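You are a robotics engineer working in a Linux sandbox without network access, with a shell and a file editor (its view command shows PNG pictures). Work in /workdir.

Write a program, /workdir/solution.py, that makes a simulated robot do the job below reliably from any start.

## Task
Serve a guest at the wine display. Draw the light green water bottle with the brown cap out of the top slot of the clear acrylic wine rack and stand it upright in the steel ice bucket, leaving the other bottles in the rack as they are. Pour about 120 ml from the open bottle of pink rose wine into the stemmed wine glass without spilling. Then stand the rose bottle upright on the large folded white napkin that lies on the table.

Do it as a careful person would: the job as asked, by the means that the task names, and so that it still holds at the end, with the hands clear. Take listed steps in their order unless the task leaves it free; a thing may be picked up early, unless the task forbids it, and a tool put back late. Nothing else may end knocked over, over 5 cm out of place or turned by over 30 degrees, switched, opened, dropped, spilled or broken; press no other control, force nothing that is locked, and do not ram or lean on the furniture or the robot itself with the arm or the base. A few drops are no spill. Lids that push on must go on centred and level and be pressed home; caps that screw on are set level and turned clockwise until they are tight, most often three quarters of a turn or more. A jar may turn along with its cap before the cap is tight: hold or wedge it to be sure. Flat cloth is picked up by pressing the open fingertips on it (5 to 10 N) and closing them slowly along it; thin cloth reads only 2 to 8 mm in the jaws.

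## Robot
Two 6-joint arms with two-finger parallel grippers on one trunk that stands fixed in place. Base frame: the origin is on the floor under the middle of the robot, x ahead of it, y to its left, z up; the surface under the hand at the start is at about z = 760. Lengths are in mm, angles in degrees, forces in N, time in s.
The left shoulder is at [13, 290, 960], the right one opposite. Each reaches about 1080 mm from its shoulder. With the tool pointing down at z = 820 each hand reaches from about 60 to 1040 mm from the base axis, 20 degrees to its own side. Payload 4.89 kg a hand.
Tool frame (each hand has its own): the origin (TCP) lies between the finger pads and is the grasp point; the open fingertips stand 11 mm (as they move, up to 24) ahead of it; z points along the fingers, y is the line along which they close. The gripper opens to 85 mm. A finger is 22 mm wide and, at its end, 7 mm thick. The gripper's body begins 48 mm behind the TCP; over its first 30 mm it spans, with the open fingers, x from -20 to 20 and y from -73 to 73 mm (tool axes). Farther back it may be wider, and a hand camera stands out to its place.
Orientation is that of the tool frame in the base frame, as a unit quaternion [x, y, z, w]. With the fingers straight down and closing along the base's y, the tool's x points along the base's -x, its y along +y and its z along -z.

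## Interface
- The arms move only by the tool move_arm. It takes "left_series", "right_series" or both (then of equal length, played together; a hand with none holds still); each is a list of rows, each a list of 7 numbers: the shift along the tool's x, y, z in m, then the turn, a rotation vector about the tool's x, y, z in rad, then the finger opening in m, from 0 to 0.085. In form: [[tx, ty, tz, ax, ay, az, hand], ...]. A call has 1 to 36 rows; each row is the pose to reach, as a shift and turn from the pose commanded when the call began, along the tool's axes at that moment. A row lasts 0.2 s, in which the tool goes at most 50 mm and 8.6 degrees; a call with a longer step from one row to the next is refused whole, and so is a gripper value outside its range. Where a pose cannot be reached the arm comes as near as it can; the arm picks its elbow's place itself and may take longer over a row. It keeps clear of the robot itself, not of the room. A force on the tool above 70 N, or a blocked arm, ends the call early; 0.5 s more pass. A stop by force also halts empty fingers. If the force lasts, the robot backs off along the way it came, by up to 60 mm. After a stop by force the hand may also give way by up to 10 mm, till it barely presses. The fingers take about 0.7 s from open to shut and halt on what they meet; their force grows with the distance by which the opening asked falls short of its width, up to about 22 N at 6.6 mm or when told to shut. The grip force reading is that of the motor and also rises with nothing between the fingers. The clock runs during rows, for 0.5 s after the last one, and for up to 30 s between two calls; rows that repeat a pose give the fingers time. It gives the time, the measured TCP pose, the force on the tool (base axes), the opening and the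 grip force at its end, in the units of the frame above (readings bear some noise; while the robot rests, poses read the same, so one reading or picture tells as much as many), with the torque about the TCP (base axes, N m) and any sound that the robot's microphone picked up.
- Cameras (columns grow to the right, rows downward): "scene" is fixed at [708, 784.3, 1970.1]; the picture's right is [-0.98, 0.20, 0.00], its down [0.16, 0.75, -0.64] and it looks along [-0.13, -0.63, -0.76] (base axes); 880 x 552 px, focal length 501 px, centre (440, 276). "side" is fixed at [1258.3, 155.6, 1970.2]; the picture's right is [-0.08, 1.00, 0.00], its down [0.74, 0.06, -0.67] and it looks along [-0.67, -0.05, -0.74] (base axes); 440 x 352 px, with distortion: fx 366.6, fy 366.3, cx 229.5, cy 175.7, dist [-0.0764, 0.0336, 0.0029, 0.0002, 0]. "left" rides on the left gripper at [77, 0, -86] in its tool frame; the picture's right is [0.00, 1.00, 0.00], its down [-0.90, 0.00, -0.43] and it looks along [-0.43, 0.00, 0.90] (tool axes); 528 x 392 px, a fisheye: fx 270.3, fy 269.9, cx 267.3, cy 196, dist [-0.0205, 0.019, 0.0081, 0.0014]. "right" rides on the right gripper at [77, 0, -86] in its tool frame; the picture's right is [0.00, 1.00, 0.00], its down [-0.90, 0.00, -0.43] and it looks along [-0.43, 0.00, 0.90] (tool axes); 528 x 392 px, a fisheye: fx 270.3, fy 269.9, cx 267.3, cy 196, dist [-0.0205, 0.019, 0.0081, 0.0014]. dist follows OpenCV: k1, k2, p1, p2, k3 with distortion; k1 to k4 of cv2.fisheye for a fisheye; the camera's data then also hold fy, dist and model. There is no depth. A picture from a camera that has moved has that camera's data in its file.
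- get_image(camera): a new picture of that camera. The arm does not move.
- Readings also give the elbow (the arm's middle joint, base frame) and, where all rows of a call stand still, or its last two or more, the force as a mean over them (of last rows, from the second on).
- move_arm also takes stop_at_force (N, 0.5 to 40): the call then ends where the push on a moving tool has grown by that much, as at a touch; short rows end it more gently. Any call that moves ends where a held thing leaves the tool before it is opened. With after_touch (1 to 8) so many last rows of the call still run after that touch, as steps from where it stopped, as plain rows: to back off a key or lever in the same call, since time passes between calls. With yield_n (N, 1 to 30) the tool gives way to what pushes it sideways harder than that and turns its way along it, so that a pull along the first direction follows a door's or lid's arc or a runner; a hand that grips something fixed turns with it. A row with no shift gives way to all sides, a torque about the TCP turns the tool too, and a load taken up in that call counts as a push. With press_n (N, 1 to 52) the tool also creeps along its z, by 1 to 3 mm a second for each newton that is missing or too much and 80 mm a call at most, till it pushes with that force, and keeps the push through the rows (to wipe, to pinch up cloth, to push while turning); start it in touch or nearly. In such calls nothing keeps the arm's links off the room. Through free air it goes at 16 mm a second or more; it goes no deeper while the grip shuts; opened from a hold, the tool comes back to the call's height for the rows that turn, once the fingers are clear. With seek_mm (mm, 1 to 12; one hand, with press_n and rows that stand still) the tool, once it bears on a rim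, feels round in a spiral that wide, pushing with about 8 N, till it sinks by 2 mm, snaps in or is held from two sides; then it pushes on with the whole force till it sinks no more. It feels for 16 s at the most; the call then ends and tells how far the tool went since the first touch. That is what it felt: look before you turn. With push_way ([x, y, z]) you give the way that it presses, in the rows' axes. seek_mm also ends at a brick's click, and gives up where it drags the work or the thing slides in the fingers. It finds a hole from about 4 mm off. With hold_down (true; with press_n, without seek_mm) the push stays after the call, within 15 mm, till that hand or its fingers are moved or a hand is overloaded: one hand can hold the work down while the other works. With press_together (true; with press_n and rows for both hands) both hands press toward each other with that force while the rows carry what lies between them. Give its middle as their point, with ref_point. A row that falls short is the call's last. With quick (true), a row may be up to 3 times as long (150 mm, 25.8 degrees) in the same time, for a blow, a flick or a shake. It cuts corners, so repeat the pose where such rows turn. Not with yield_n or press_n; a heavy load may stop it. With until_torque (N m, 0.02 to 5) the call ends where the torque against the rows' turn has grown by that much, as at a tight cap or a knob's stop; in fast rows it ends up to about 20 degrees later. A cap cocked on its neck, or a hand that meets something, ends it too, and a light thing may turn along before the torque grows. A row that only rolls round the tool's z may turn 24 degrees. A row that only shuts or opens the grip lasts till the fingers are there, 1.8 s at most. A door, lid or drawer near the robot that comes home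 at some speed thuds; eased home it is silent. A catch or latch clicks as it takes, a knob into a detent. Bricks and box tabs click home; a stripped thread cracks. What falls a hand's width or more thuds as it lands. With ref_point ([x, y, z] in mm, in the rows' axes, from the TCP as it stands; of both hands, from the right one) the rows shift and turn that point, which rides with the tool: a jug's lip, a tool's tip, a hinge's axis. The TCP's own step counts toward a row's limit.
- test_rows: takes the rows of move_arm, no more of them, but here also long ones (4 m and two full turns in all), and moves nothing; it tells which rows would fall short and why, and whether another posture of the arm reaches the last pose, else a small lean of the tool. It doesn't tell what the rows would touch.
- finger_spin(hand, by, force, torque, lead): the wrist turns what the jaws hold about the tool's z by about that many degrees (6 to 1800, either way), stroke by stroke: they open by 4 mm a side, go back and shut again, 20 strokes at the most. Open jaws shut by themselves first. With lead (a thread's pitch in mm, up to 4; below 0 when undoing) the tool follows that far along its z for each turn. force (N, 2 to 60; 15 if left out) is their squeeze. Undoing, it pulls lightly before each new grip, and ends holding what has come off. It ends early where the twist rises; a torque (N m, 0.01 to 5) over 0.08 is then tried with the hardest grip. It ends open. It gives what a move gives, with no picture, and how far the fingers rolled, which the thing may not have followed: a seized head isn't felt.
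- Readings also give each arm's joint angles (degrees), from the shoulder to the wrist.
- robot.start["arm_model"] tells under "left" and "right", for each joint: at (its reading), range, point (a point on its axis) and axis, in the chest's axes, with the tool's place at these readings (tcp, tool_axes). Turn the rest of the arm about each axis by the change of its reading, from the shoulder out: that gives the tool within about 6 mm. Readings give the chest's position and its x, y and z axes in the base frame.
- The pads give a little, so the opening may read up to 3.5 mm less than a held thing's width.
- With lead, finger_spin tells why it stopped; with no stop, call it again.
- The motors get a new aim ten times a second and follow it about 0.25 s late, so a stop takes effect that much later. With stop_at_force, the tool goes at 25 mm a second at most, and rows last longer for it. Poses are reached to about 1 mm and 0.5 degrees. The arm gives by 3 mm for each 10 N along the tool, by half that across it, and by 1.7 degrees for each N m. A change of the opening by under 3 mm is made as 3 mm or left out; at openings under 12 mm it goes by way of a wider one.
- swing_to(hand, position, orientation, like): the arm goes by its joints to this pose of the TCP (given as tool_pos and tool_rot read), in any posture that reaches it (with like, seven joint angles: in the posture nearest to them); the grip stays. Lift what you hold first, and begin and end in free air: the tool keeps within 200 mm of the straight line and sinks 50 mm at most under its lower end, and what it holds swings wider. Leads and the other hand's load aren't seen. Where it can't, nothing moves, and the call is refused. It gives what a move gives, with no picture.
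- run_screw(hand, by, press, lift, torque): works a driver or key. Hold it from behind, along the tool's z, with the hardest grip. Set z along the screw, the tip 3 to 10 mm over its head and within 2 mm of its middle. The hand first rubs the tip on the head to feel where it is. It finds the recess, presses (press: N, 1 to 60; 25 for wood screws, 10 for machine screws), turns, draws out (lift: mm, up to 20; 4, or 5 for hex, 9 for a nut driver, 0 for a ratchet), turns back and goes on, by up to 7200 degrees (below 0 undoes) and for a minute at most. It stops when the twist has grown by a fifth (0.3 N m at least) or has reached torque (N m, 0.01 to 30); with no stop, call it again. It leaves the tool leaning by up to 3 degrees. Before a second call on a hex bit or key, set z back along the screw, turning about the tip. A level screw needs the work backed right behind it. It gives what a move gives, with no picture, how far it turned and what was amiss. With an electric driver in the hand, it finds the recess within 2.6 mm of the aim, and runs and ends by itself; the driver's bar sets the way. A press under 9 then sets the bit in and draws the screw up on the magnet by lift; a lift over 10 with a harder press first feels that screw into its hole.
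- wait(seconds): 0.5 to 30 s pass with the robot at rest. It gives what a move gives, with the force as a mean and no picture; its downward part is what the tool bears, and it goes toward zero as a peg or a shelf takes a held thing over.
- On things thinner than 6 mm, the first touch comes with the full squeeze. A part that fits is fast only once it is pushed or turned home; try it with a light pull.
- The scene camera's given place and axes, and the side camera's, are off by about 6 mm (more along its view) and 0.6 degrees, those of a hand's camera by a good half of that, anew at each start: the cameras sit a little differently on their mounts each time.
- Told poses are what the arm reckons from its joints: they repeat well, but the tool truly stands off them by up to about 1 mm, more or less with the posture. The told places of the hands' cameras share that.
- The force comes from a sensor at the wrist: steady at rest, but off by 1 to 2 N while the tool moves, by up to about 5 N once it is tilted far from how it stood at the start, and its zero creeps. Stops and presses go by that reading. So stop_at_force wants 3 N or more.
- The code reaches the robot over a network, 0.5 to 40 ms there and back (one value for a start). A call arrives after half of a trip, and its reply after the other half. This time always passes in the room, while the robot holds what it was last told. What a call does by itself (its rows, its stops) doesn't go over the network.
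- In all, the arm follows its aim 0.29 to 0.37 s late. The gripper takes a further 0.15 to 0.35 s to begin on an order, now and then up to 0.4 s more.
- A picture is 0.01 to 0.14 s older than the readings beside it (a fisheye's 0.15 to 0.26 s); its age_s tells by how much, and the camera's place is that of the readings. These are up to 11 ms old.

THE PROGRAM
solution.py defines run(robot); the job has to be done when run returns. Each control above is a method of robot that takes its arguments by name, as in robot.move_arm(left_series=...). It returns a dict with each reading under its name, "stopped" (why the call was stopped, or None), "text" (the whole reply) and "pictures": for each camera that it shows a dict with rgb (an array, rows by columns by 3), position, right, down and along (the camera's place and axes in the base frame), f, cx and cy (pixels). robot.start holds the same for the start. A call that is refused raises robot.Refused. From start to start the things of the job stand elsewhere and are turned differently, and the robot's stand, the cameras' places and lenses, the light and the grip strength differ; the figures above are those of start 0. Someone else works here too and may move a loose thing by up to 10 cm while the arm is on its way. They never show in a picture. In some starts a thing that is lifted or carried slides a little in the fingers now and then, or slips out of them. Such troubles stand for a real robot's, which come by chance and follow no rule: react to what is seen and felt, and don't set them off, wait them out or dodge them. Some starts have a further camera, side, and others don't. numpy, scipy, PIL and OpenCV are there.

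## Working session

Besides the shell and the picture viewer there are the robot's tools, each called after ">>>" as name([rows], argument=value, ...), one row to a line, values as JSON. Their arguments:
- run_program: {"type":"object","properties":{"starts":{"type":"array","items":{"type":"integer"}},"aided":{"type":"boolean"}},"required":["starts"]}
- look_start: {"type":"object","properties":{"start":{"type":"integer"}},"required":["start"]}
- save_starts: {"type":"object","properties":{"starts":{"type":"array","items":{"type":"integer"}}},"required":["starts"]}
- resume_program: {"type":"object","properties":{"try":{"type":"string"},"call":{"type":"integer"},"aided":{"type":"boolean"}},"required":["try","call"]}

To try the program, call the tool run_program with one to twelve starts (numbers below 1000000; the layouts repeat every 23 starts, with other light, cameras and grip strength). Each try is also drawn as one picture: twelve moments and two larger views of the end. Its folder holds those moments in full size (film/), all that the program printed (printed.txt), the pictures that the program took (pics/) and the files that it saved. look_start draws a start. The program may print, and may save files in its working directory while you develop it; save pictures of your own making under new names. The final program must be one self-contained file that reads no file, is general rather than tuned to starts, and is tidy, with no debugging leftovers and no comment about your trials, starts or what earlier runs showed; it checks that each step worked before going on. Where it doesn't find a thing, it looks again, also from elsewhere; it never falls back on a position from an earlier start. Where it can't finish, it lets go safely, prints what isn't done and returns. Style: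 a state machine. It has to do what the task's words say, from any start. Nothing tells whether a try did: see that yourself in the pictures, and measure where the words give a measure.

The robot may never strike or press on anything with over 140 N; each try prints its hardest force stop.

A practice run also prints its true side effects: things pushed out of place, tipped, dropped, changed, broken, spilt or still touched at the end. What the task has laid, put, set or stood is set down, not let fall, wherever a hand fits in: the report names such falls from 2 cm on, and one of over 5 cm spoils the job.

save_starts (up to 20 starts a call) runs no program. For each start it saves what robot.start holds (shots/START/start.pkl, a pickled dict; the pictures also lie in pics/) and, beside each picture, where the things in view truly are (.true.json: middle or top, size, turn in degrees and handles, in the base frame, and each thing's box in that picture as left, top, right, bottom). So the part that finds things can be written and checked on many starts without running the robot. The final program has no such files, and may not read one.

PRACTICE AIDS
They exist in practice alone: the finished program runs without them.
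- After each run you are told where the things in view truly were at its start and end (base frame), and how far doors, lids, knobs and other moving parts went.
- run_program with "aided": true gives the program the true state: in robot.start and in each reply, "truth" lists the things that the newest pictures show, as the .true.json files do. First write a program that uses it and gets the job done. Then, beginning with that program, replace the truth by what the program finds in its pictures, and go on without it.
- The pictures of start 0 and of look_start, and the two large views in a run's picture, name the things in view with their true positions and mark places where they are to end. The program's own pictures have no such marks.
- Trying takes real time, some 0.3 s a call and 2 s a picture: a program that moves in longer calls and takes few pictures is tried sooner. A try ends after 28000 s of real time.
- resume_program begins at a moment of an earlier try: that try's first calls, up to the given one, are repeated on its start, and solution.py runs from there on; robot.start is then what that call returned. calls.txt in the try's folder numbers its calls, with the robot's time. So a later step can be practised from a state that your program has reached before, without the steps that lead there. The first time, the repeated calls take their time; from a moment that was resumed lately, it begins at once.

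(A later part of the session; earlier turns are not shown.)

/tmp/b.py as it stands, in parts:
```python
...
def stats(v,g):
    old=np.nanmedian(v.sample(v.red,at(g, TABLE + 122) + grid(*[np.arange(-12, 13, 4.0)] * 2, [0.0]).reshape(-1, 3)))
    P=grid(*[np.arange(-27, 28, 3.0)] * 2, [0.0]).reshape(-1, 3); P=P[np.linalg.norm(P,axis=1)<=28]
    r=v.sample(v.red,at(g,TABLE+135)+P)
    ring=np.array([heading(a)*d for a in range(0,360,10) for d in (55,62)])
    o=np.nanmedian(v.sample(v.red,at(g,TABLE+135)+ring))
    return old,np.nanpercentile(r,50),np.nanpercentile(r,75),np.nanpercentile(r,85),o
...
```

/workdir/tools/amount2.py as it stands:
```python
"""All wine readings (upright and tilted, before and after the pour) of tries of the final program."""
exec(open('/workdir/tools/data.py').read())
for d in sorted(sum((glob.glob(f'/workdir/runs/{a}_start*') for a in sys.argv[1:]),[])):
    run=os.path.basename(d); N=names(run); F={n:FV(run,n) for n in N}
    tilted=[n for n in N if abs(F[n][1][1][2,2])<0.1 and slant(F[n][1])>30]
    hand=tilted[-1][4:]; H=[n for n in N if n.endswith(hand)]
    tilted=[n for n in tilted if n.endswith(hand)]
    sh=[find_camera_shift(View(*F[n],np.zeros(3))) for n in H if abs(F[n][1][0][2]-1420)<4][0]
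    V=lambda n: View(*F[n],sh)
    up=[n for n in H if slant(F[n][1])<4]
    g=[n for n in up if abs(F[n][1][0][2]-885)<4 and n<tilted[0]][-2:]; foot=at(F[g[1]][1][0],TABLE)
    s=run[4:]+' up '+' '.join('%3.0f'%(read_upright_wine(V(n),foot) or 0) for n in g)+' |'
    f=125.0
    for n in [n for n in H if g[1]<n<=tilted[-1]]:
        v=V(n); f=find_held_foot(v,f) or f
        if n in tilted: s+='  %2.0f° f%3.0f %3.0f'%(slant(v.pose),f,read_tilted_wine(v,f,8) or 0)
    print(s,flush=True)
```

>>> run_program(starts=[12018,12019,12020,12021,12022,12023,12024,12025,12026,12028,12012,12017], aided=true)

```text
start 12018: the program ran to its end; ended at 207 s after 120 calls; force stops 0; side effects: spilled 112 ml or g; travel rose is still touched; something was spilt; picture: runs/037_start12018/film.png
truly, at the start (base frame, mm): mineral water bottle middle [796.0, 47.0, 1203.0], turned 90.0 degrees; wine bucket top [523.0, 177.0, 764.0], turned -126.0 degrees; rose wine bottle middle [233.0, 210.0, 908.0], turned -9.0 degrees; wine glass middle [504.0, -36.0, 862.0], turned 9.0 degrees; folded napkin middle [330.0, -195.0, 763.0], turned 82.0 degrees
truly, at the end (base frame, mm): mineral water bottle middle [516.0, 183.0, 904.0], turned 133.0 degrees; rose wine bottle middle [264.0, -117.0, 1249.0], turned -10.0 degrees; wine glass middle [504.0, -36.0, 862.0], turned 9.0 degrees; folded napkin middle [330.0, -195.0, 763.0], turned 82.0 degrees; screw cap middle [653.0, 123.0, 1127.0], turned 90.0 degrees; screw cap middle [516.0, 183.0, 1038.0], turned 133.0 degrees; foil capsule middle [684.0, 47.0, 1051.0], turned 90.0 degrees; ice bucket handle middle [476.0, 213.0, 927.0], turned to 93.0 degrees (shut 93.0, open -93.0); foil capsule middle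 [669.0, -30.0, 979.0], turned 90.0 degrees; screw cap middle [671.0, 47.0, 900.0], turned 90.0 degrees; ice bucket middle [523.0, 177.0, 855.0], turned -126.0 degrees; white wine bottle middle [798.0, 123.0, 1128.0], turned 90.0 degrees; acrylic wine rack middle [846.0, 47.0, 1072.0], turned -90.0 degrees; gold-topped wine bottle middle [807.0, 47.0, 1051.0], turned 90.0 degrees; bottle opener middle [750.0, 375.0, 1247.0], turned -15.0 degrees; cocktail napkin middle [851.0, 87.0, 1321.0], its own corners [[798.0, 136.0, 1319.0], [797.0, 135.0, 1320.0], [798.0, 134.0, 1320.0], [800.0, 136.0, 1321.0]], 26% lying open
truly, parts that move: ice bucket handle turns from 93 (shut) to -93 (open) degrees: 93 at the start, 93 to 93 on the way, 93 at the end
offset [-81. -26.   0.] room 49
full 619
Not done or not confirmed: the wine is poured; the rose bottle stands on the napkin

start 12019: the program ran to its end; ended at 210 s after 128 calls; force stops 0; side effects: spilled 112 ml or g; travel rose is still touched; something was spilt; picture: runs/037_start12019/film.png
truly, at the start (base frame, mm): mineral water bottle middle [846.0, -3.0, 1203.0], turned 90.0 degrees; wine bucket top [433.0, 336.0, 764.0], turned 175.0 degrees; rose wine bottle middle [430.0, -97.0, 908.0], turned 149.0 degrees; wine glass middle [622.0, -89.0, 862.0], turned 131.0 degrees; folded napkin middle [318.0, -288.0, 763.0], turned 9.0 degrees
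truly, at the end (base frame, mm): mineral water bottle middle [431.0, 337.0, 904.0], turned 133.0 degrees; rose wine bottle middle [699.0, -324.0, 1248.0], turned 162.0 degrees; wine glass middle [622.0, -89.0, 862.0], turned 131.0 degrees; folded napkin middle [318.0, -288.0, 763.0], turned 9.0 degrees; screw cap middle [703.0, 73.0, 1127.0], turned 90.0 degrees; foil capsule middle [734.0, -4.0, 1051.0], turned 90.0 degrees; foil capsule middle [719.0, -80.0, 979.0], turned 90.0 degrees; white wine bottle middle [848.0, 73.0, 1128.0], turned 90.0 degrees; screw cap middle [721.0, -4.0, 900.0], turned 90.0 degrees; acrylic wine rack middle [896.0, -3.0, 1072.0], turned -90.0 degrees; gold-topped wine bottle middle [857.0, -4.0, 1051.0], turned 90.0 degrees; marble board middle [901.0, -23.0, 1312.0], turned -88.0 degrees; cocktail napkin middle [901.0, 37.0, 1321.0], its own corners [[848.0, 86.0, 1319.0], [847.0, 85.0, 1320.0], [848.0, 83.0, 1320.0], [850.0, 85.0, 1321.0]], 26% lying open; cocktail napkin middle [901.0, -81.0, 1321.0], its own corners [[848.0, -32.0, 1319.0], [847.0, -33.0, 1320.0], [848.0, -35.0, 1320.0], [850.0, -33.0, 1321.0]], 26% lying open; black-labelled wine bottle middle [845.0, -80.0, 979.0], turned 90.0 degrees; bottle opener middle [800.0, 325.0, 1247.0], turned -15.0 degrees
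truly, parts that move: ice bucket handle turns from 93 (shut) to -93 (open) degrees: 93 at the start, 93 to 93 on the way, 93 at the end
offset [ 26. -81.   0.] room 50
full 638
Not done or not confirmed: the wine is poured; the rose bottle stands on the napkin

start 12020: the program ran to its end; ended at 209 s after 119 calls; force stops 0; side effects: spilled 121 ml or g; travel rose is still touched; something was spilt; picture: runs/037_start12020/film.png
truly, at the start (base frame, mm): mineral water bottle middle [846.0, 47.0, 1203.0], turned 90.0 degrees; wine bucket top [539.0, 274.0, 764.0], turned 173.0 degrees; rose wine bottle middle [361.0, 93.0, 908.0], turned 46.0 degrees; wine glass middle [520.0, 79.0, 862.0], turned -90.0 degrees; folded napkin middle [320.0, -167.0, 763.0], turned -172.0 degrees; screw cap middle [712.0, 47.0, 1202.0], turned 90.0 degrees; foil capsule middle [719.0, -29.0, 979.0], turned 90.0 degrees; foil capsule middle [734.0, 47.0, 1051.0], turned 90.0 degrees; tumbler middle [580.0, -360.0, 806.0], turned -90.0 degrees
truly, at the end (base frame, mm): mineral water bottle middle [538.0, 275.0, 904.0], turned 135.0 degrees; rose wine bottle middle [342.0, 44.0, 1248.0], turned 43.0 degrees; wine glass middle [520.0, 79.0, 862.0], turned -90.0 degrees; folded napkin middle [320.0, -167.0, 763.0], turned -172.0 degrees; screw cap middle [538.0, 275.0, 1038.0], turned 135.0 degrees; screw cap middle [703.0, 123.0, 1127.0], turned 90.0 degrees; foil capsule middle [734.0, 47.0, 1051.0], turned 90.0 degrees; ice bucket handle middle [547.0, 332.0, 927.0], turned to 93.0 degrees (shut 93.0, open -93.0); bottle opener middle [800.0, 375.0, 1247.0], turned -15.0 degrees; ice bucket middle [539.0, 274.0, 855.0], turned 174.0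 degrees; foil capsule middle [719.0, -30.0, 979.0], turned 90.0 degrees; screw cap middle [721.0, 47.0, 900.0], turned 90.0 degrees; bottle stopper middle [785.0, 415.0, 1009.0], turned -102.0 degrees; white wine bottle middle [848.0, 123.0, 1128.0], turned 90.0 degrees; acrylic wine rack middle [897.0, 47.0, 1072.0], turned -90.0 degrees; gold-topped wine bottle middle [858.0, 47.0, 1051.0], turned 90.0 degrees
truly, parts that move: ice bucket handle turns from 93 (shut) to -93 (open) degrees: 93 at the start, 93 to 93 on the way, 93 at the end
offset [-16. -73.  -0.] room 40
full 684
Not done or not confirmed: the wine is poured; the rose bottle stands on the napkin

start 12021: the program ran to its end; ended at 200 s after 120 calls; force stops 0; side effects: spilled 116 ml or g; travel rose is still touched; something was spilt; picture: runs/037_start12021/film.png
truly, at the start (base frame, mm): mineral water bottle middle [796.0, -3.0, 1203.0], turned 90.0 degrees; wine bucket top [417.0, 209.0, 764.0], turned -26.0 degrees; rose wine bottle middle [301.0, 27.0, 908.0], turned 86.0 degrees; wine glass middle [534.0, -106.0, 862.0], turned 102.0 degrees; folded napkin middle [306.0, -374.0, 763.0], turned -3.0 degrees; bottle opener middle [750.0, 325.0, 1247.0], turned -15.0 degrees; screw cap middle [653.0, 74.0, 1127.0], turned 90.0 degrees; screw cap middle [662.0, -3.0, 1202.0], turned 90.0 degrees; bottle stopper middle [735.0, 365.0, 1009.0], turned -102.0 degrees; wooden block sign middle [730.0, 530.0, 1265.0], turned -86.0 degrees; bottle stopper middle [730.0, 485.0, 1073.0], turned -80.0 degrees; ice bucket handle middle [390.0, 157.0, 927.0], turned to 93.0 degrees (shut 93.0, open -93.0); foil capsule middle [669.0, -79.0, 979.0], turned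 90.0 degrees; foil capsule middle [684.0, -3.0, 1051.0], turned 90.0 degrees; white wine bottle middle [798.0, 74.0, 1128.0], turned 90.0 degrees; ice bucket middle [417.0, 209.0, 855.0], turned -26.0 degrees
truly, at the end (base frame, mm): mineral water bottle middle [410.0, 204.0, 904.0], turned 132.0 degrees; rose wine bottle middle [364.0, -66.0, 1240.0], turned 75.0 degrees; wine glass middle [534.0, -106.0, 862.0], turned 102.0 degrees; folded napkin middle [306.0, -374.0, 763.0], turned -3.0 degrees; screw cap middle [653.0, 74.0, 1127.0], turned 90.0 degrees; foil capsule middle [684.0, -3.0, 1051.0], turned 90.0 degrees; screw cap middle [410.0, 204.0, 1038.0], turned 132.0 degrees; foil capsule middle [669.0, -79.0, 979.0], turned 90.0 degrees; ice bucket handle middle [390.0, 157.0, 927.0], turned to 93.0 degrees (shut 93.0, open -93.0); screw cap middle [671.0, -3.0, 900.0], turned 90.0 degrees; white wine bottle middle [798.0, 74.0, 1128.0], turned 90.0 degrees; acrylic wine rack middle [846.0, -3.0, 1072.0], turned -90.0 degrees; gold-topped wine bottle middle [807.0, -3.0, 1051.0], turned 90.0 degrees; ice bucket middle [417.0, 209.0, 855.0], turned -26.0 degrees; bottle opener middle [750.0, 325.0, 1247.0], turned -15.0 degrees; marble board middle [851.0, -23.0, 1312.0], turned -88.0 degrees
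truly, parts that move: ice bucket handle turns from 93 (shut) to -93 (open) degrees: 93 at the start, 93 to 93 on the way, 93 at the end
offset [-16.  73.   0.] room 40
full 615
Not done or not confirmed: the wine is poured; the rose bottle stands on the napkin

start 12022: the program ran to its end; ended at 200 s after 120 calls; force stops 0; side effects: spilled 113 ml or g; travel rose is still touched; something was spilt; picture: runs/037_start12022/film.png
truly, at the start (base frame, mm): mineral water bottle middle [846.0, -3.0, 1203.0], turned 90.0 degrees; wine bucket top [384.0, 274.0, 764.0], turned 175.0 degrees; rose wine bottle middle [399.0, 58.0, 908.0], turned 102.0 degrees; wine glass middle [636.0, -3.0, 862.0], turned -2.0 degrees; folded napkin middle [359.0, -232.0, 763.0], turned 95.0 degrees; screw cap middle [712.0, -3.0, 1202.0], turned 90.0 degrees; foil capsule middle [719.0, -79.0, 979.0], turned 90.0 degrees; foil capsule middle [734.0, -3.0, 1051.0], turned 90.0 degrees; screw cap middle [703.0, 74.0, 1127.0], turned 90.0 degrees; cocktail napkin middle [901.0, -81.0, 1321.0], its own corners [[848.0, -31.0, 1319.0], [847.0, -33.0, 1320.0], [848.0, -34.0, 1320.0], [850.0, -32.0, 1321.0]], 26% lying open
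truly, at the end (base frame, mm): mineral water bottle middle [377.0, 279.0, 904.0], turned 132.0 degrees; wine bucket top [384.0, 274.0, 764.0], turned 175.0 degrees; rose wine bottle middle [404.0, 75.0, 1242.0], turned 100.0 degrees; wine glass middle [636.0, -3.0, 862.0], turned -2.0 degrees; folded napkin middle [359.0, -232.0, 763.0], turned 95.0 degrees; screw cap middle [703.0, 74.0, 1127.0], turned 90.0 degrees; foil capsule middle [734.0, -3.0, 1051.0], turned 90.0 degrees; screw cap middle [377.0, 279.0, 1038.0], turned 132.0 degrees; bottle opener middle [800.0, 325.0, 1247.0], turned -15.0 degrees; bottle stopper middle [785.0, 365.0, 1009.0], turned -102.0 degrees; screw cap middle [721.0, -3.0, 900.0], turned 90.0 degrees; foil capsule middle [719.0, -79.0, 979.0], turned 90.0 degrees; white wine bottle middle [848.0, 74.0, 1128.0], turned 90.0 degrees; ice bucket handle middle [390.0, 333.0, 927.0], turned to 93.0 degrees (shut 93.0, open -93.0); booklet middle [816.0, 178.0, 855.0], turned 0.0 degrees; booklet middle [822.0, 192.0, 855.0], turned 0.0 degrees
truly, parts that move: ice bucket handle turns from 93 (shut) to -93 (open) degrees: 93 at the start, 93 to 93 on the way, 93 at the end
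offset [-81.  26.  -0.] room 55
full 679
Not done or not confirmed: the wine is poured; the rose bottle stands on the napkin

start 12023: the program ran to its end; ended at 203 s after 123 calls; force stops 0; side effects: spilled 124 ml or g; travel rose is still touched; something was spilt; picture: runs/037_start12023/film.png
truly, at the start (base frame, mm): mineral water bottle middle [846.0, -3.0, 1203.0], turned 90.0 degrees; wine bucket top [381.0, 223.0, 764.0], turned -36.0 degrees; rose wine bottle middle [579.0, 81.0, 908.0], turned 142.0 degrees; wine glass middle [587.0, -119.0, 862.0], turned 169.0 degrees; folded napkin middle [376.0, -297.0, 763.0], turned -69.0 degrees; screw cap middle [712.0, -3.0, 1202.0], turned 90.0 degrees; foil capsule middle [719.0, -79.0, 979.0], turned 90.0 degrees; foil capsule middle [734.0, -3.0, 1051.0], turned 90.0 degrees; screw cap middle [703.0, 74.0, 1127.0], turned 90.0 degrees; cocktail napkin middle [901.0, -81.0, 1321.0], its own corners [[848.0, -31.0, 1319.0], [847.0, -33.0, 1320.0], [848.0, -34.0, 1320.0], [850.0, -32.0, 1321.0]], 26% lying open
truly, at the end (base frame, mm): mineral water bottle middle [376.0, 222.0, 904.0], turned 138.0 degrees; rose wine bottle middle [383.0, 24.0, 1246.0], turned 162.0 degrees; wine glass middle [587.0, -119.0, 862.0], turned 169.0 degrees; folded napkin middle [376.0, -297.0, 763.0], turned -69.0 degrees; screw cap middle [703.0, 73.0, 1127.0], turned 90.0 degrees; screw cap middle [376.0, 222.0, 1038.0], turned 138.0 degrees; foil capsule middle [734.0, -3.0, 1051.0], turned 90.0 degrees; ice bucket handle middle [346.0, 176.0, 927.0], turned to 93.0 degrees (shut 93.0, open -93.0); foil capsule middle [719.0, -80.0, 979.0], turned 90.0 degrees; bottle opener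 middle [800.0, 325.0, 1247.0], turned -15.0 degrees; screw cap middle [721.0, -3.0, 900.0], turned 90.0 degrees; ice bucket middle [381.0, 223.0, 855.0], turned -36.0 degrees; white wine bottle middle [848.0, 73.0, 1128.0], turned 90.0 degrees; bottle stopper middle [785.0, 365.0, 1009.0], turned -102.0 degrees; acrylic wine rack middle [896.0, -3.0, 1072.0], turned -90.0 degrees; gold-topped wine bottle middle [857.0, -3.0, 1051.0], turned 90.0 degrees
truly, parts that move: ice bucket handle turns from 93 (shut) to -93 (open) degrees: 93 at the start, 93 to 93 on the way, 93 at the end
offset [-69.  50.  -0.] room 41
full 629
Not done or not confirmed: the wine is poured; the rose bottle stands on the napkin

start 12024: the program ran to its end; ended at 200 s after 123 calls; force stops 0; side effects: spilled 139 ml or g; travel rose is still touched; something was spilt; picture: runs/037_start12024/film.png
truly, at the start (base frame, mm): mineral water bottle middle [846.0, -103.0, 1203.0], turned 90.0 degrees; wine bucket top [429.0, 200.0, 764.0], turned -12.0 degrees; rose wine bottle middle [368.0, -13.0, 908.0], turned 59.0 degrees; wine glass middle [578.0, -239.0, 862.0], turned 17.0 degrees; folded napkin middle [392.0, -331.0, 763.0], turned 43.0 degrees; bottle opener middle [800.0, 225.0, 1247.0], turned -15.0 degrees; wooden block sign middle [780.0, 430.0, 1265.0], turned -86.0 degrees; bottle stopper middle [780.0, 385.0, 1073.0], turned -80.0 degrees; ice bucket handle middle [416.0, 143.0, 927.0], turned to 93.0 degrees (shut 93.0, open -93.0); bottle stopper middle [785.0, 265.0, 1009.0], turned -102.0 degrees; screw cap middle [703.0, -26.0, 1127.0], turned 90.0 degrees; ice bucket middle [429.0, 200.0, 855.0], turned -12.0 degrees;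 screw cap middle [712.0, -103.0, 1202.0], turned 90.0 degrees; whisky bottle middle [780.0, 385.0, 943.0], turned -80.0 degrees; stemless wine glass middle [790.0, 620.0, 1289.0], turned -80.0 degrees
truly, at the end (base frame, mm): mineral water bottle middle [423.0, 198.0, 904.0], turned 133.0 degrees; rose wine bottle middle [421.0, -146.0, 1249.0], turned 77.0 degrees; wine glass middle [578.0, -239.0, 862.0], turned 17.0 degrees; folded napkin middle [392.0, -331.0, 763.0], turned 43.0 degrees; screw cap middle [703.0, -27.0, 1127.0], turned 90.0 degrees; foil capsule middle [734.0, -103.0, 1051.0], turned 90.0 degrees; foil capsule middle [719.0, -180.0, 979.0], turned 90.0 degrees; screw cap middle [721.0, -103.0, 900.0], turned 90.0 degrees; white wine bottle middle [848.0, -27.0, 1128.0], turned 90.0 degrees; acrylic wine rack middle [896.0, -103.0, 1072.0], turned -90.0 degrees; gold-topped wine bottle middle [857.0, -103.0, 1051.0], turned 90.0 degrees; marble board middle [901.0, -123.0, 1312.0], turned -88.0 degrees; cocktail napkin middle [901.0, -63.0, 1321.0], its own corners [[848.0, -13.0, 1319.0], [847.0, -15.0, 1320.0], [848.0, -16.0, 1320.0], [850.0, -14.0, 1321.0]], 26% lying open; screw cap middle [423.0, 198.0, 1038.0], turned 133.0 degrees; black-labelled wine bottle middle [844.0, -180.0, 979.0], turned 90.0 degrees; cocktail napkin middle [901.0, -181.0, 1321.0], its own corners [[848.0, -131.0, 1319.0], [847.0, -133.0, 1320.0], [848.0, -134.0, 1320.0], [850.0, -132.0, 1321.0]], 26% lying open
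truly, parts that move: ice bucket handle turns from 93 (shut) to -93 (open) degrees: 93 at the start, 93 to 93 on the way, 93 at the end
offset [ 8. 75.  0.] room 40
full 545
Not done or not confirmed: the wine is poured; the rose bottle stands on the napkin

start 12025: the program ran to its end; ended at 209 s after 120 calls; force stops 0; side effects: spilled 114 ml or g; travel rose is still touched; something was spilt; picture: runs/037_start12025/film.png
truly, at the start (base frame, mm): mineral water bottle middle [796.0, -3.0, 1203.0], turned 90.0 degrees; wine bucket top [435.0, 59.0, 764.0], turned 74.0 degrees; rose wine bottle middle [274.0, 46.0, 908.0], turned 98.0 degrees; wine glass middle [323.0, -127.0, 862.0], turned 89.0 degrees; folded napkin middle [306.0, -421.0, 763.0], turned 122.0 degrees; bottle opener middle [750.0, 325.0, 1247.0], turned -15.0 degrees; screw cap middle [653.0, 73.0, 1127.0], turned 90.0 degrees; screw cap middle [662.0, -3.0, 1202.0], turned 90.0 degrees; bottle stopper middle [735.0, 365.0, 1009.0], turned -102.0 degrees; wooden block sign middle [730.0, 530.0, 1265.0], turned -86.0 degrees; bottle stopper middle [730.0, 485.0, 1073.0], turned -80.0 degrees; foil capsule middle [684.0, -3.0, 1051.0], turned 90.0 degrees; ice bucket handle middle [491.0, 42.0, 927.0], turned to 93.0 degrees (shut 93.0, open -93.0); white wine bottle middle [798.0, 73.0, 1128.0], turned 90.0 degrees; cocktail book middle [920.0, 385.0, 1248.0], turned -93.0 degrees; cocktail book middle [920.0, 385.0, 1272.0], turned -90.0 degrees
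truly, at the end (base frame, mm): mineral water bottle middle [430.0, 59.0, 904.0], turned 132.0 degrees; rose wine bottle middle [169.0, -41.0, 1248.0], turned 99.0 degrees; wine glass middle [323.0, -127.0, 862.0], turned 89.0 degrees; folded napkin middle [306.0, -421.0, 763.0], turned 122.0 degrees; screw cap middle [430.0, 59.0, 1038.0], turned 132.0 degrees; screw cap middle [653.0, 73.0, 1127.0], turned 90.0 degrees; ice bucket handle middle [491.0, 42.0, 927.0], turned to 93.0 degrees (shut 93.0, open -93.0); foil capsule middle [684.0, -4.0, 1051.0], turned 90.0 degrees; foil capsule middle [669.0, -80.0, 979.0], turned 90.0 degrees; ice bucket middle [435.0, 59.0, 855.0], turned 74.0 degrees; screw cap middle [671.0, -4.0, 900.0], turned 90.0 degrees; dip dish middle [520.0, -260.0, 780.0], turned -90.0 degrees; acrylic wine rack middle [847.0, -3.0, 1072.0], turned -90.0 degrees; cocktail napkin middle [851.0, -81.0, 1321.0], its own corners [[798.0, -32.0, 1319.0], [797.0, -33.0, 1320.0], [798.0, -34.0, 1320.0], [800.0, -32.0, 1321.0]], 26% lying open; gold-topped wine bottle middle [807.0, -3.0, 1051.0], turned 90.0 degrees
truly, parts that move: ice bucket handle turns from 93 (shut) to -93 (open) degrees: 93 at the start, 93 to 93 on the way, 93 at the end
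offset [-61. -44.  -0.] room 40
full 696
Not done or not confirmed: the wine is poured; the rose bottle stands on the napkin

start 12026: the program ran to its end; ended at 207 s after 121 calls; force stops 0; side effects: spilled 123 ml or g; travel rose is still touched; something was spilt; picture: runs/037_start12026/film.png
truly, at the start (base frame, mm): mineral water bottle middle [846.0, -3.0, 1203.0], turned 90.0 degrees; wine bucket top [540.0, 205.0, 764.0], turned -81.0 degrees; rose wine bottle middle [302.0, 92.0, 908.0], turned -166.0 degrees; wine glass middle [517.0, -92.0, 862.0], turned -110.0 degrees; folded napkin middle [374.0, -424.0, 763.0], turned 166.0 degrees
truly, at the end (base frame, mm): mineral water bottle middle [528.0, 208.0, 904.0], turned 138.0 degrees; rose wine bottle middle [299.0, 6.0, 1237.0], turned -177.0 degrees; wine glass middle [517.0, -92.0, 862.0], turned -110.0 degrees; folded napkin middle [374.0, -424.0, 763.0], turned 166.0 degrees; screw cap middle [703.0, 73.0, 1127.0], turned 90.0 degrees; screw cap middle [528.0, 208.0, 1038.0], turned 138.0 degrees; foil capsule middle [734.0, -4.0, 1051.0], turned 90.0 degrees; foil capsule middle [719.0, -80.0, 979.0], turned 90.0 degrees; ice bucket handle middle [482.0, 197.0, 927.0], turned to 93.0 degrees (shut 93.0, open -93.0); screw cap middle [721.0, -4.0, 900.0], turned 90.0 degrees; white wine bottle middle [848.0, 73.0, 1128.0], turned 90.0 degrees; ice bucket middle [540.0, 205.0, 855.0], turned -81.0 degrees; acrylic wine rack middle [896.0, -3.0, 1072.0], turned -90.0 degrees; gold-topped wine bottle middle [857.0, -3.0, 1051.0], turned 90.0 degrees; bottle opener middle [800.0, 325.0, 1247.0], turned -15.0 degrees; marble board middle [901.0, -23.0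, 1312.0], turned -88.0 degrees
truly, parts that move: ice bucket handle turns from 93 (shut) to -93 (open) degrees: 93 at the start, 93 to 93 on the way, 93 at the end
offset [-78.  35.  -0.] room 55
full 621
Not done or not confirmed: the wine is poured; the rose bottle stands on the napkin

start 12028: the program ran to its end; ended at 198 s after 118 calls; force stops 0; side effects: spilled 120 ml or g; travel rose is still touched; something was spilt; picture: runs/037_start12028/film.png
truly, at the start (base frame, mm): mineral water bottle middle [846.0, -3.0, 1203.0], turned 90.0 degrees; wine bucket top [486.0, 233.0, 764.0], turned 3.0 degrees; rose wine bottle middle [317.0, -9.0, 908.0], turned -5.0 degrees; wine glass middle [593.0, -38.0, 862.0], turned 54.0 degrees; folded napkin middle [339.0, -278.0, 763.0], turned -117.0 degrees
truly, at the end (base frame, mm): mineral water bottle middle [474.0, 236.0, 904.0], turned 137.0 degrees; rose wine bottle middle [453.0, -233.0, 1234.0], turned -9.0 degrees; wine glass middle [593.0, -38.0, 862.0], turned 54.0 degrees; folded napkin middle [339.0, -278.0, 763.0], turned -117.0 degrees; screw cap middle [703.0, 73.0, 1127.0], turned 90.0 degrees; screw cap middle [474.0, 236.0, 1038.0], turned 137.0 degrees; foil capsule middle [734.0, -4.0, 1051.0], turned 90.0 degrees; ice bucket handle middle [488.0, 174.0, 927.0], turned to 93.0 degrees (shut 93.0, open -93.0); foil capsule middle [719.0, -80.0, 979.0], turned 90.0 degrees; screw cap middle [721.0, -4.0, 900.0], turned 90.0 degrees; bottle opener middle [800.0, 325.0, 1247.0], turned -15.0 degrees; white wine bottle middle [848.0, 73.0, 1128.0], turned 90.0 degrees; ice bucket middle [486.0, 233.0, 855.0], turned 3.0 degrees; acrylic wine rack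 middle [897.0, -4.0, 1072.0], turned -90.0 degrees; gold-topped wine bottle middle [857.0, -4.0, 1051.0], turned 90.0 degrees; bottle stopper middle [785.0, 365.0, 1009.0], turned -102.0 degrees
truly, parts that move: ice bucket handle turns from 93 (shut) to -93 (open) degrees: 93 at the start, 93 to 93 on the way, 93 at the end
offset [-50. -69.   0.] room 55
full 561
Not done or not confirmed: the wine is poured; the rose bottle stands on the napkin

start 12012: the program ran to its end; ended at 205 s after 120 calls; force stops 0; side effects: spilled 107 ml or g; travel rose is still touched; something was spilt; picture: runs/037_start12012/film.png
truly, at the start (base frame, mm): mineral water bottle middle [896.0, -53.0, 1203.0], turned 90.0 degrees; wine bucket top [426.0, 37.0, 764.0], turned 169.0 degrees; rose wine bottle middle [606.0, 3.0, 908.0], turned 33.0 degrees; wine glass middle [601.0, -134.0, 862.0], turned 2.0 degrees; folded napkin middle [387.0, -232.0, 763.0], turned 30.0 degrees
truly, at the end (base frame, mm): mineral water bottle middle [414.0, 39.0, 904.0], turned 140.0 degrees; rose wine bottle middle [475.0, -262.0, 1238.0], turned 117.0 degrees; wine glass middle [601.0, -134.0, 862.0], turned 2.0 degrees; folded napkin middle [387.0, -232.0, 763.0], turned 30.0 degrees; screw cap middle [414.0, 39.0, 1038.0], turned 140.0 degrees; foil capsule middle [769.0, -130.0, 979.0], turned 90.0 degrees; screw cap middle [753.0, 23.0, 1127.0], turned 90.0 degrees; foil capsule middle [784.0, -54.0, 1051.0], turned 90.0 degrees
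truly, parts that move: ice bucket handle turns from 93 (shut) to -93 (open) degrees: 93 at the start, 93 to 93 on the way, 93 at the end
offset [-71.  23.  -0.] room 37
full 691
Not done or not confirmed: the wine is poured; the rose bottle stands on the napkin

start 12017: the program ran to its end; ended at 208 s after 121 calls; force stops 0; side effects: spilled 126 ml or g; travel rose is still touched; something was spilt; picture: runs/037_start12017/film.png
truly, at the start (base frame, mm): mineral water bottle middle [846.0, -203.0, 1203.0], turned 90.0 degrees; wine bucket top [328.0, 260.0, 764.0], turned 77.0 degrees; rose wine bottle middle [312.0, -128.0, 908.0], turned -62.0 degrees; wine glass middle [648.0, -174.0, 862.0], turned -7.0 degrees; folded napkin middle [388.0, -470.0, 763.0], turned -62.0 degrees; wooden block sign middle [780.0, 330.0, 1265.0], turned -86.0 degrees; bottle stopper middle [780.0, 285.0, 1073.0], turned -80.0 degrees; bottle opener middle [800.0, 125.0, 1247.0], turned -15.0 degrees; ice bucket handle middle [385.0, 245.0, 927.0], turned to 93.0 degrees (shut 93.0, open -93.0); bottle stopper middle [785.0, 165.0, 1009.0], turned -102.0 degrees; stemless wine glass middle [790.0, 520.0, 1289.0], turned -80.0 degrees; whisky bottle middle [780.0, 285.0, 943.0], turned -80.0 degrees; ice bucket middle [328.0, 260.0, 855.0], turned 77.0 degrees
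truly, at the end (base frame, mm): mineral water bottle middle [312.0, 257.0, 904.0], turned 135.0 degrees; rose wine bottle middle [396.0, -200.0, 1248.0], turned -112.0 degrees; wine glass middle [648.0, -174.0, 862.0], turned -7.0 degrees; folded napkin middle [388.0, -470.0, 763.0], turned -62.0 degrees; screw cap middle [703.0, -127.0, 1127.0], turned 90.0 degrees; bottle opener middle [800.0, 125.0, 1247.0], turned -15.0 degrees; foil capsule middle [734.0, -203.0, 1051.0], turned 90.0 degrees; bottle stopper middle [785.0, 165.0, 1009.0], turned -102.0 degrees; white wine bottle middle [848.0, -127.0, 1128.0], turned 90.0 degrees; bottle stopper middle [780.0, 285.0, 1073.0], turned -80.0 degrees; wooden block sign middle [780.0, 330.0, 1265.0], turned -86.0 degrees; cocktail napkin middle [901.0, -163.0, 1321.0], its own corners [[848.0, -114.0, 1319.0], [847.0, -115.0, 1320.0], [848.0, -116.0, 1320.0], [849.0, -114.0, 1321.0]], 26% lying open; foil capsule middle [719.0, -280.0, 979.0], turned 90.0 degrees; screw cap middle [721.0, -203.0, 900.0], turned 90.0 degrees; screw cap middle [312.0, 257.0, 1038.0], turned 135.0 degrees; acrylic wine rack middle [896.0, -203.0, 1072.0], turned -90.0 degrees
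truly, parts that move: ice bucket handle turns from 93 (shut) to -93 (open) degrees: 93 at the start, 93 to 93 on the way, 93 at the end
offset [-85.  -9.   0.] room 55
full 595
Not done or not confirmed: the wine is poured; the rose bottle stands on the napkin
```

```bash
cd /workdir && cp dev/solution_final_plumb.py solution.py && md5sum solution.py && cat > dev/true_pours.txt <<'EOF'
032_start7027 642 117
032_start7028 525 118
032_start7029 594 118
032_start7030 587 119
032_start7031 546 127
032_start7032 601 117
032_start7033 499 116
032_start7034 490 127
032_start7035 696 120
032_start7037 554 118
032_start7017 694 113
032_start7019 557 119
037_start12018 619 112
037_start12019 638 112
037_start12020 684 121
037_start12021 615 116
037_start12022 679 113
037_start12023 629 124
037_start12024 545 139
037_start12025 696 114
037_start12026 621 123
037_start12028 561 120
037_start12012 691 107
037_start12017 595 126
EOF
python3 - <<'EOF'
import numpy as np
from scipy import stats
d=np.array([[float(x) for x in l.split()[1:]] for l in open('/workdir/dev/true_pours.txt')])
r=stats.linregress(d[:,0],d[:,1]); res=d[:,1]-r.intercept-r.slope*d[:,0]
print('mean %.1f sd %.1f'%(d[:,1].mean(),d[:,1].std(ddof=1)),'slope %.3f +- %.3f'%(r.slope,r.stderr),'sd after %.1f'%res.std(ddof=2),'range after',(120+res).min().round(),(120+res).max().round())
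EOF
```

```text
707c451d291450d42a7b4f31cd69f1e4  solution.py
mean 119.0 sd 6.6 slope -0.051 +- 0.019 sd after 5.8 range after 112.0 137.0
```

>>> run_program(starts=[20010,20012,20014,20016,20019,20021,20023,20025,20028,20030])

```text
start 20010: the program ran to its end; ended at 258 s after 158 calls; force stops 0; side effects: none; picture: runs/038_start20010/film.png
truly, at the start (base frame, mm): mineral water bottle middle [846.0, -3.0, 1203.0], turned 90.0 degrees; wine bucket top [404.0, 431.0, 764.0], turned 124.0 degrees; rose wine bottle middle [287.0, 174.0, 908.0], turned -5.0 degrees; wine glass middle [527.0, -45.0, 862.0], turned 146.0 degrees; folded napkin middle [340.0, -276.0, 763.0], turned 82.0 degrees; screw cap middle [712.0, -3.0, 1202.0], turned 90.0 degrees
truly, at the end (base frame, mm): mineral water bottle middle [404.0, 425.0, 904.0], turned 133.0 degrees; rose wine bottle middle [338.0, -272.0, 915.0], turned 4.0 degrees; wine glass middle [527.0, -45.0, 862.0], turned 146.0 degrees; folded napkin middle [340.0, -276.0, 763.0], turned 82.0 degrees
truly, parts that move: ice bucket handle turns from 93 (shut) to -93 (open) degrees: 93 at the start, 93 to 93 on the way, 93 at the end
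The guest is served.

start 20012: the program ran to its end; ended at 241 s after 139 calls; force stops 0; side effects: none; picture: runs/038_start20012/film.png
truly, at the start (base frame, mm): mineral water bottle middle [796.0, -3.0, 1203.0], turned 90.0 degrees; wine bucket top [433.0, 176.0, 764.0], turned 81.0 degrees; rose wine bottle middle [227.0, 72.0, 908.0], turned 90.0 degrees; wine glass middle [512.0, -57.0, 862.0], turned -25.0 degrees; folded napkin middle [322.0, -143.0, 763.0], turned -28.0 degrees; screw cap middle [662.0, -3.0, 1202.0], turned 90.0 degrees
truly, at the end (base frame, mm): mineral water bottle middle [433.0, 177.0, 904.0], turned 137.0 degrees; rose wine bottle middle [314.0, -137.0, 915.0], turned 105.0 degrees; wine glass middle [512.0, -57.0, 862.0], turned -25.0 degrees; folded napkin middle [322.0, -143.0, 763.0], turned -28.0 degrees
truly, parts that move: ice bucket handle turns from 93 (shut) to -93 (open) degrees: 93 at the start, 93 to 93 on the way, 93 at the end
The guest is served.

start 20014: the program ran to its end; ended at 253 s after 149 calls; force stops 0; side effects: none; picture: runs/038_start20014/film.png
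truly, at the start (base frame, mm): mineral water bottle middle [846.0, -53.0, 1203.0], turned 90.0 degrees; wine bucket top [430.0, 239.0, 764.0], turned 25.0 degrees; rose wine bottle middle [483.0, 42.0, 908.0], turned 54.0 degrees; wine glass middle [624.0, -104.0, 862.0], turned 153.0 degrees; folded napkin middle [355.0, -189.0, 763.0], turned -155.0 degrees; screw cap middle [712.0, -53.0, 1202.0], turned 90.0 degrees; foil capsule middle [719.0, -129.0, 979.0], turned 90.0 degrees; foil capsule middle [734.0, -53.0, 1051.0], turned 90.0 degrees; screw cap middle [703.0, 24.0, 1127.0], turned 90.0 degrees; cocktail napkin middle [901.0, -131.0, 1321.0], its own corners [[848.0, -81.0, 1319.0], [847.0, -83.0, 1320.0], [848.0, -84.0, 1320.0], [850.0, -82.0, 1321.0]], 26% lying open; marble board middle [901.0, -73.0, 1312.0], turned -88.0 degrees
truly, at the end (base frame, mm): mineral water bottle middle [420.0, 235.0, 904.0], turned 134.0 degrees; rose wine bottle middle [348.0, -187.0, 915.0], turned 74.0 degrees; wine glass middle [624.0, -104.0, 862.0], turned 153.0 degrees; folded napkin middle [355.0, -189.0, 763.0], turned -155.0 degrees
truly, parts that move: ice bucket handle turns from 93 (shut) to -93 (open) degrees: 93 at the start, 93 to 93 on the way, 93 at the end
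The guest is served.

start 20016: the program ran to its end; ended at 251 s after 153 calls; force stops 0; side effects: none; picture: runs/038_start20016/film.png
truly, at the start (base frame, mm): mineral water bottle middle [896.0, -53.0, 1203.0], turned 90.0 degrees; wine bucket top [426.0, 37.0, 764.0], turned 169.0 degrees; rose wine bottle middle [606.0, 3.0, 908.0], turned 33.0 degrees; wine glass middle [601.0, -134.0, 862.0], turned 2.0 degrees; folded napkin middle [387.0, -232.0, 763.0], turned 30.0 degrees
truly, at the end (base frame, mm): mineral water bottle middle [426.0, 34.0, 904.0], turned 133.0 degrees; rose wine bottle middle [390.0, -240.0, 915.0], turned 108.0 degrees; wine glass middle [601.0, -134.0, 862.0], turned 2.0 degrees; folded napkin middle [387.0, -232.0, 763.0], turned 30.0 degrees
truly, parts that move: ice bucket handle turns from 93 (shut) to -93 (open) degrees: 93 at the start, 93 to 93 on the way, 93 at the end
The guest is served.

start 20019: the program ran to its end; ended at 262 s after 150 calls; force stops 0; side effects: none; picture: runs/038_start20019/film.png
truly, at the start (base frame, mm): mineral water bottle middle [846.0, -3.0, 1203.0], turned 90.0 degrees; wine bucket top [424.0, 317.0, 764.0], turned -55.0 degrees; rose wine bottle middle [562.0, -21.0, 908.0], turned 105.0 degrees; wine glass middle [517.0, 94.0, 862.0], turned 95.0 degrees; folded napkin middle [321.0, -219.0, 763.0], turned 48.0 degrees; screw cap middle [712.0, -3.0, 1202.0], turned 90.0 degrees; foil capsule middle [719.0, -79.0, 979.0], turned 90.0 degrees; foil capsule middle [734.0, -3.0, 1051.0], turned 90.0 degrees; screw cap middle [703.0, 74.0, 1127.0], turned 90.0 degrees; cocktail napkin middle [901.0, -81.0, 1321.0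], its own corners [[848.0, -31.0, 1319.0], [847.0, -33.0, 1320.0], [848.0, -34.0, 1320.0], [850.0, -32.0, 1321.0]], 26% lying open
truly, at the end (base frame, mm): mineral water bottle middle [415.0, 312.0, 904.0], turned 137.0 degrees; rose wine bottle middle [319.0, -219.0, 915.0], turned 132.0 degrees; wine glass middle [517.0, 94.0, 862.0], turned 95.0 degrees; folded napkin middle [321.0, -219.0, 763.0], turned 48.0 degrees; screw cap middle [415.0, 312.0, 1038.0], turned 137.0 degrees
truly, parts that move: ice bucket handle turns from 93 (shut) to -93 (open) degrees: 93 at the start, 93 to 93 on the way, 93 at the end; middle table drawer slides from 0 (shut) to 330 (open) mm: 0 at the start, 0 to 0 on the way, 0 at the end; right table drawer slides from 0 (shut) to 330 (open) mm: 0 at the start, 0 to 0 on the way, 0 at the end
The guest is served.

start 20021: the program ran to its end; ended at 244 s after 142 calls; force stops 0; side effects: none; picture: runs/038_start20021/film.png
truly, at the start (base frame, mm): mineral water bottle middle [846.0, -203.0, 1203.0], turned 90.0 degrees; wine bucket top [328.0, 260.0, 764.0], turned 77.0 degrees; rose wine bottle middle [312.0, -128.0, 908.0], turned -62.0 degrees; wine glass middle [648.0, -174.0, 862.0], turned -7.0 degrees; folded napkin middle [388.0, -470.0, 763.0], turned -62.0 degrees; wooden block sign middle [780.0, 330.0, 1265.0], turned -86.0 degrees; bottle stopper middle [780.0, 285.0, 1073.0], turned -80.0 degrees; bottle opener middle [800.0, 125.0, 1247.0], turned -15.0 degrees; ice bucket handle middle [385.0, 245.0, 927.0], turned to 93.0 degrees (shut 93.0, open -93.0); bottle stopper middle [785.0, 165.0, 1009.0], turned -102.0 degrees; stemless wine glass middle [790.0, 520.0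, 1289.0], turned -80.0 degrees; whisky bottle middle [780.0, 285.0, 943.0], turned -80.0 degrees; ice bucket middle [328.0, 260.0, 855.0], turned 77.0 degrees
truly, at the end (base frame, mm): mineral water bottle middle [327.0, 255.0, 904.0], turned 136.0 degrees; rose wine bottle middle [384.0, -466.0, 915.0], turned -97.0 degrees; wine glass middle [648.0, -174.0, 862.0], turned -7.0 degrees; folded napkin middle [388.0, -470.0, 763.0], turned -62.0 degrees; screw cap middle [327.0, 255.0, 1038.0], turned 136.0 degrees
truly, parts that move: ice bucket handle turns from 93 (shut) to -93 (open) degrees: 93 at the start, 93 to 93 on the way, 93 at the end
The guest is served.

start 20023: the program ran to its end; ended at 255 s after 157 calls; force stops 0; side effects: none; picture: runs/038_start20023/film.png
truly, at the start (base frame, mm): mineral water bottle middle [846.0, -3.0, 1203.0], turned 90.0 degrees; wine bucket top [433.0, 336.0, 764.0], turned 175.0 degrees; rose wine bottle middle [430.0, -97.0, 908.0], turned 149.0 degrees; wine glass middle [622.0, -89.0, 862.0], turned 131.0 degrees; folded napkin middle [318.0, -288.0, 763.0], turned 9.0 degrees; bottle opener middle [800.0, 325.0, 1247.0], turned -15.0 degrees; screw cap middle [703.0, 73.0, 1127.0], turned 90.0 degrees; ice bucket handle middle [439.0, 395.0, 927.0], turned to 93.0 degrees (shut 93.0, open -93.0); screw cap middle [712.0, -3.0, 1202.0], turned 90.0 degrees; bottle stopper middle [785.0, 365.0, 1009.0], turned -102.0 degrees; wooden block sign middle [780.0, 530.0, 1265.0], turned -86.0 degrees; bottle stopper middle [780.0, 485.0, 1073.0], turned -80.0 degrees; ice bucket middle [433.0, 336.0, 855.0], turned 175.0 degrees; foil capsule middle [734.0, -3.0, 1051.0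], turned 90.0 degrees; white wine bottle middle [848.0, 73.0, 1128.0], turned 90.0 degrees
truly, at the end (base frame, mm): mineral water bottle middle [428.0, 340.0, 904.0], turned 135.0 degrees; rose wine bottle middle [319.0, -287.0, 915.0], turned -100.0 degrees; wine glass middle [622.0, -89.0, 862.0], turned 131.0 degrees; folded napkin middle [318.0, -288.0, 763.0], turned 9.0 degrees
truly, parts that move: ice bucket handle turns from 93 (shut) to -93 (open) degrees: 93 at the start, 93 to 93 on the way, 93 at the end
The guest is served.

start 20025: the program ran to its end; ended at 307 s after 172 calls; force stops 0; side effects: none; picture: runs/038_start20025/film.png
truly, at the start (base frame, mm): mineral water bottle middle [796.0, -3.0, 1203.0], turned 90.0 degrees; wine bucket top [417.0, 209.0, 764.0], turned -26.0 degrees; rose wine bottle middle [301.0, 27.0, 908.0], turned 86.0 degrees; wine glass middle [534.0, -106.0, 862.0], turned 102.0 degrees; folded napkin middle [306.0, -374.0, 763.0], turned -3.0 degrees; screw cap middle [662.0, -3.0, 1202.0], turned 90.0 degrees; foil capsule middle [669.0, -79.0, 979.0], turned 90.0 degrees; foil capsule middle [684.0, -3.0, 1051.0], turned 90.0 degrees; screw cap middle [653.0, 74.0, 1127.0], turned 90.0 degrees; cocktail napkin middle [851.0, -81.0, 1321.0], its own corners [[798.0, -31.0, 1319.0], [797.0, -33.0, 1320.0], [798.0, -34.0, 1320.0], [800.0, -32.0, 1321.0]], 26% lying open; marble board middle [851.0, -23.0, 1312.0], turned -88.0 degrees
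truly, at the end (base frame, mm): mineral water bottle middle [418.0, 201.0, 904.0], turned 133.0 degrees; rose wine bottle middle [306.0, -367.0, 915.0], turned 88.0 degrees; wine glass middle [534.0, -106.0, 862.0], turned 102.0 degrees; folded napkin middle [306.0, -374.0, 763.0], turned -3.0 degrees
truly, parts that move: ice bucket handle turns from 93 (shut) to -93 (open) degrees: 93 at the start, 93 to 93 on the way, 93 at the end
lift_rose: the rose bottle has slipped in the jaws
The guest is served.

start 20028: the program ran to its end; ended at 249 s after 148 calls; force stops 0; side effects: none; picture: runs/038_start20028/film.png
truly, at the start (base frame, mm): mineral water bottle middle [846.0, -103.0, 1203.0], turned 90.0 degrees; wine bucket top [429.0, 200.0, 764.0], turned -12.0 degrees; rose wine bottle middle [368.0, -13.0, 908.0], turned 59.0 degrees; wine glass middle [578.0, -239.0, 862.0], turned 16.0 degrees; folded napkin middle [392.0, -331.0, 763.0], turned 43.0 degrees; bottle opener middle [800.0, 225.0, 1247.0], turned -15.0 degrees; wooden block sign middle [780.0, 430.0, 1265.0], turned -86.0 degrees; bottle stopper middle [780.0, 385.0, 1073.0], turned -80.0 degrees; ice bucket handle middle [416.0, 142.0, 927.0], turned to 93.0 degrees (shut 93.0, open -93.0); bottle stopper middle [785.0, 265.0, 1009.0], turned -102.0 degrees; screw cap middle [703.0, -27.0, 1127.0], turned 90.0 degrees; ice bucket middle [429.0, 200.0, 855.0], turned -12.0 degrees; screw cap middle [712.0, -103.0, 1202.0], turned 90.0 degrees; whisky bottle middle [780.0, 385.0, 943.0], turned -80.0 degrees; stemless wine glass middle [790.0, 620.0, 1289.0], turned -80.0 degrees
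truly, at the end (base frame, mm): mineral water bottle middle [419.0, 195.0, 904.0], turned 136.0 degrees; rose wine bottle middle [390.0, -326.0, 915.0], turned 76.0 degrees; wine glass middle [578.0, -239.0, 862.0], turned 16.0 degrees; folded napkin middle [392.0, -331.0, 763.0], turned 43.0 degrees
truly, parts that move: ice bucket handle turns from 93 (shut) to -93 (open) degrees: 93 at the start, 93 to 93 on the way, 93 at the end
The guest is served.

start 20030: the program ran to its end; ended at 253 s after 154 calls; force stops 0; side effects: none; picture: runs/038_start20030/film.png
truly, at the start (base frame, mm): mineral water bottle middle [846.0, -3.0, 1203.0], turned 90.0 degrees; wine bucket top [540.0, 205.0, 764.0], turned -81.0 degrees; rose wine bottle middle [302.0, 92.0, 908.0], turned -166.0 degrees; wine glass middle [517.0, -92.0, 862.0], turned -110.0 degrees; folded napkin middle [374.0, -424.0, 763.0], turned 166.0 degrees
truly, at the end (base frame, mm): mineral water bottle middle [532.0, 200.0, 904.0], turned 135.0 degrees; rose wine bottle middle [374.0, -420.0, 915.0], turned -171.0 degrees; wine glass middle [517.0, -92.0, 862.0], turned -110.0 degrees; folded napkin middle [374.0, -424.0, 763.0], turned 166.0 degrees
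truly, parts that move: ice bucket handle turns from 93 (shut) to -93 (open) degrees: 93 at the start, 93 to 93 on the way, 93 at the end
The guest is served.
```

```bash
cd /workdir && timeout 560 python3 tools/amount2.py 038 | awk '{a=0;b=0;n=0; for(i=1;i<=NF;i++) if($i=="68°"){n++; if(n==1)a=$(i+2); b=$(i+2)}; print $0, " => ", a-b}'; md5sum solution.py runs/038_start20030/solution.py; grep -l slipped runs/03[568]_*/printed.txt | wc -l
```

```text
start20010 up 665 668 |  50° f123 666  68° f123 667  76° f124 674  68° f124 544  64° f124 544  =>  123
start20012 up 617 653 |  50° f128 699  68° f128 694  73° f128 698  68° f128 592  64° f128 592  =>  102
start20014 up 698 700 |  50° f122   0  68° f122 700  73° f122 703  68° f122 598  64° f122 594  =>  102
start20016 up 680 682 |  50° f125 681  68° f126 687  75° f123 682  68° f126 588  64° f126 584  =>  99
start20019 up 682 684 |  50° f146 680  68° f146 687  75° f144 693  68° f146 569  64° f146 572  =>  118
start20021 up 679 679 |  50° f131 682  68° f131 684  75° f130 682  68° f130 581  64° f130 586  =>  103
start20023 up 682 682 |  50° f134 686  68° f132 687  75° f132 691  68° f133 579  64° f133 580  =>  108
start20025 up 676 676 |  50° f132 674  68° f137 667  76° f138 674  68° f142 545  64° f147 554  =>  122
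start20028 up 676 678 |  50° f130 679  68° f130 680  75° f130 683  68° f130 576  64° f130 576  =>  104
start20030 up 518 518 |  50° f123 516  68° f124 518  82° f124 531  68° f124 407  64° f123 409  =>  111
707c451d291450d42a7b4f31cd69f1e4  solution.py
707c451d291450d42a7b4f31cd69f1e4  runs/038_start20030/solution.py
5
```

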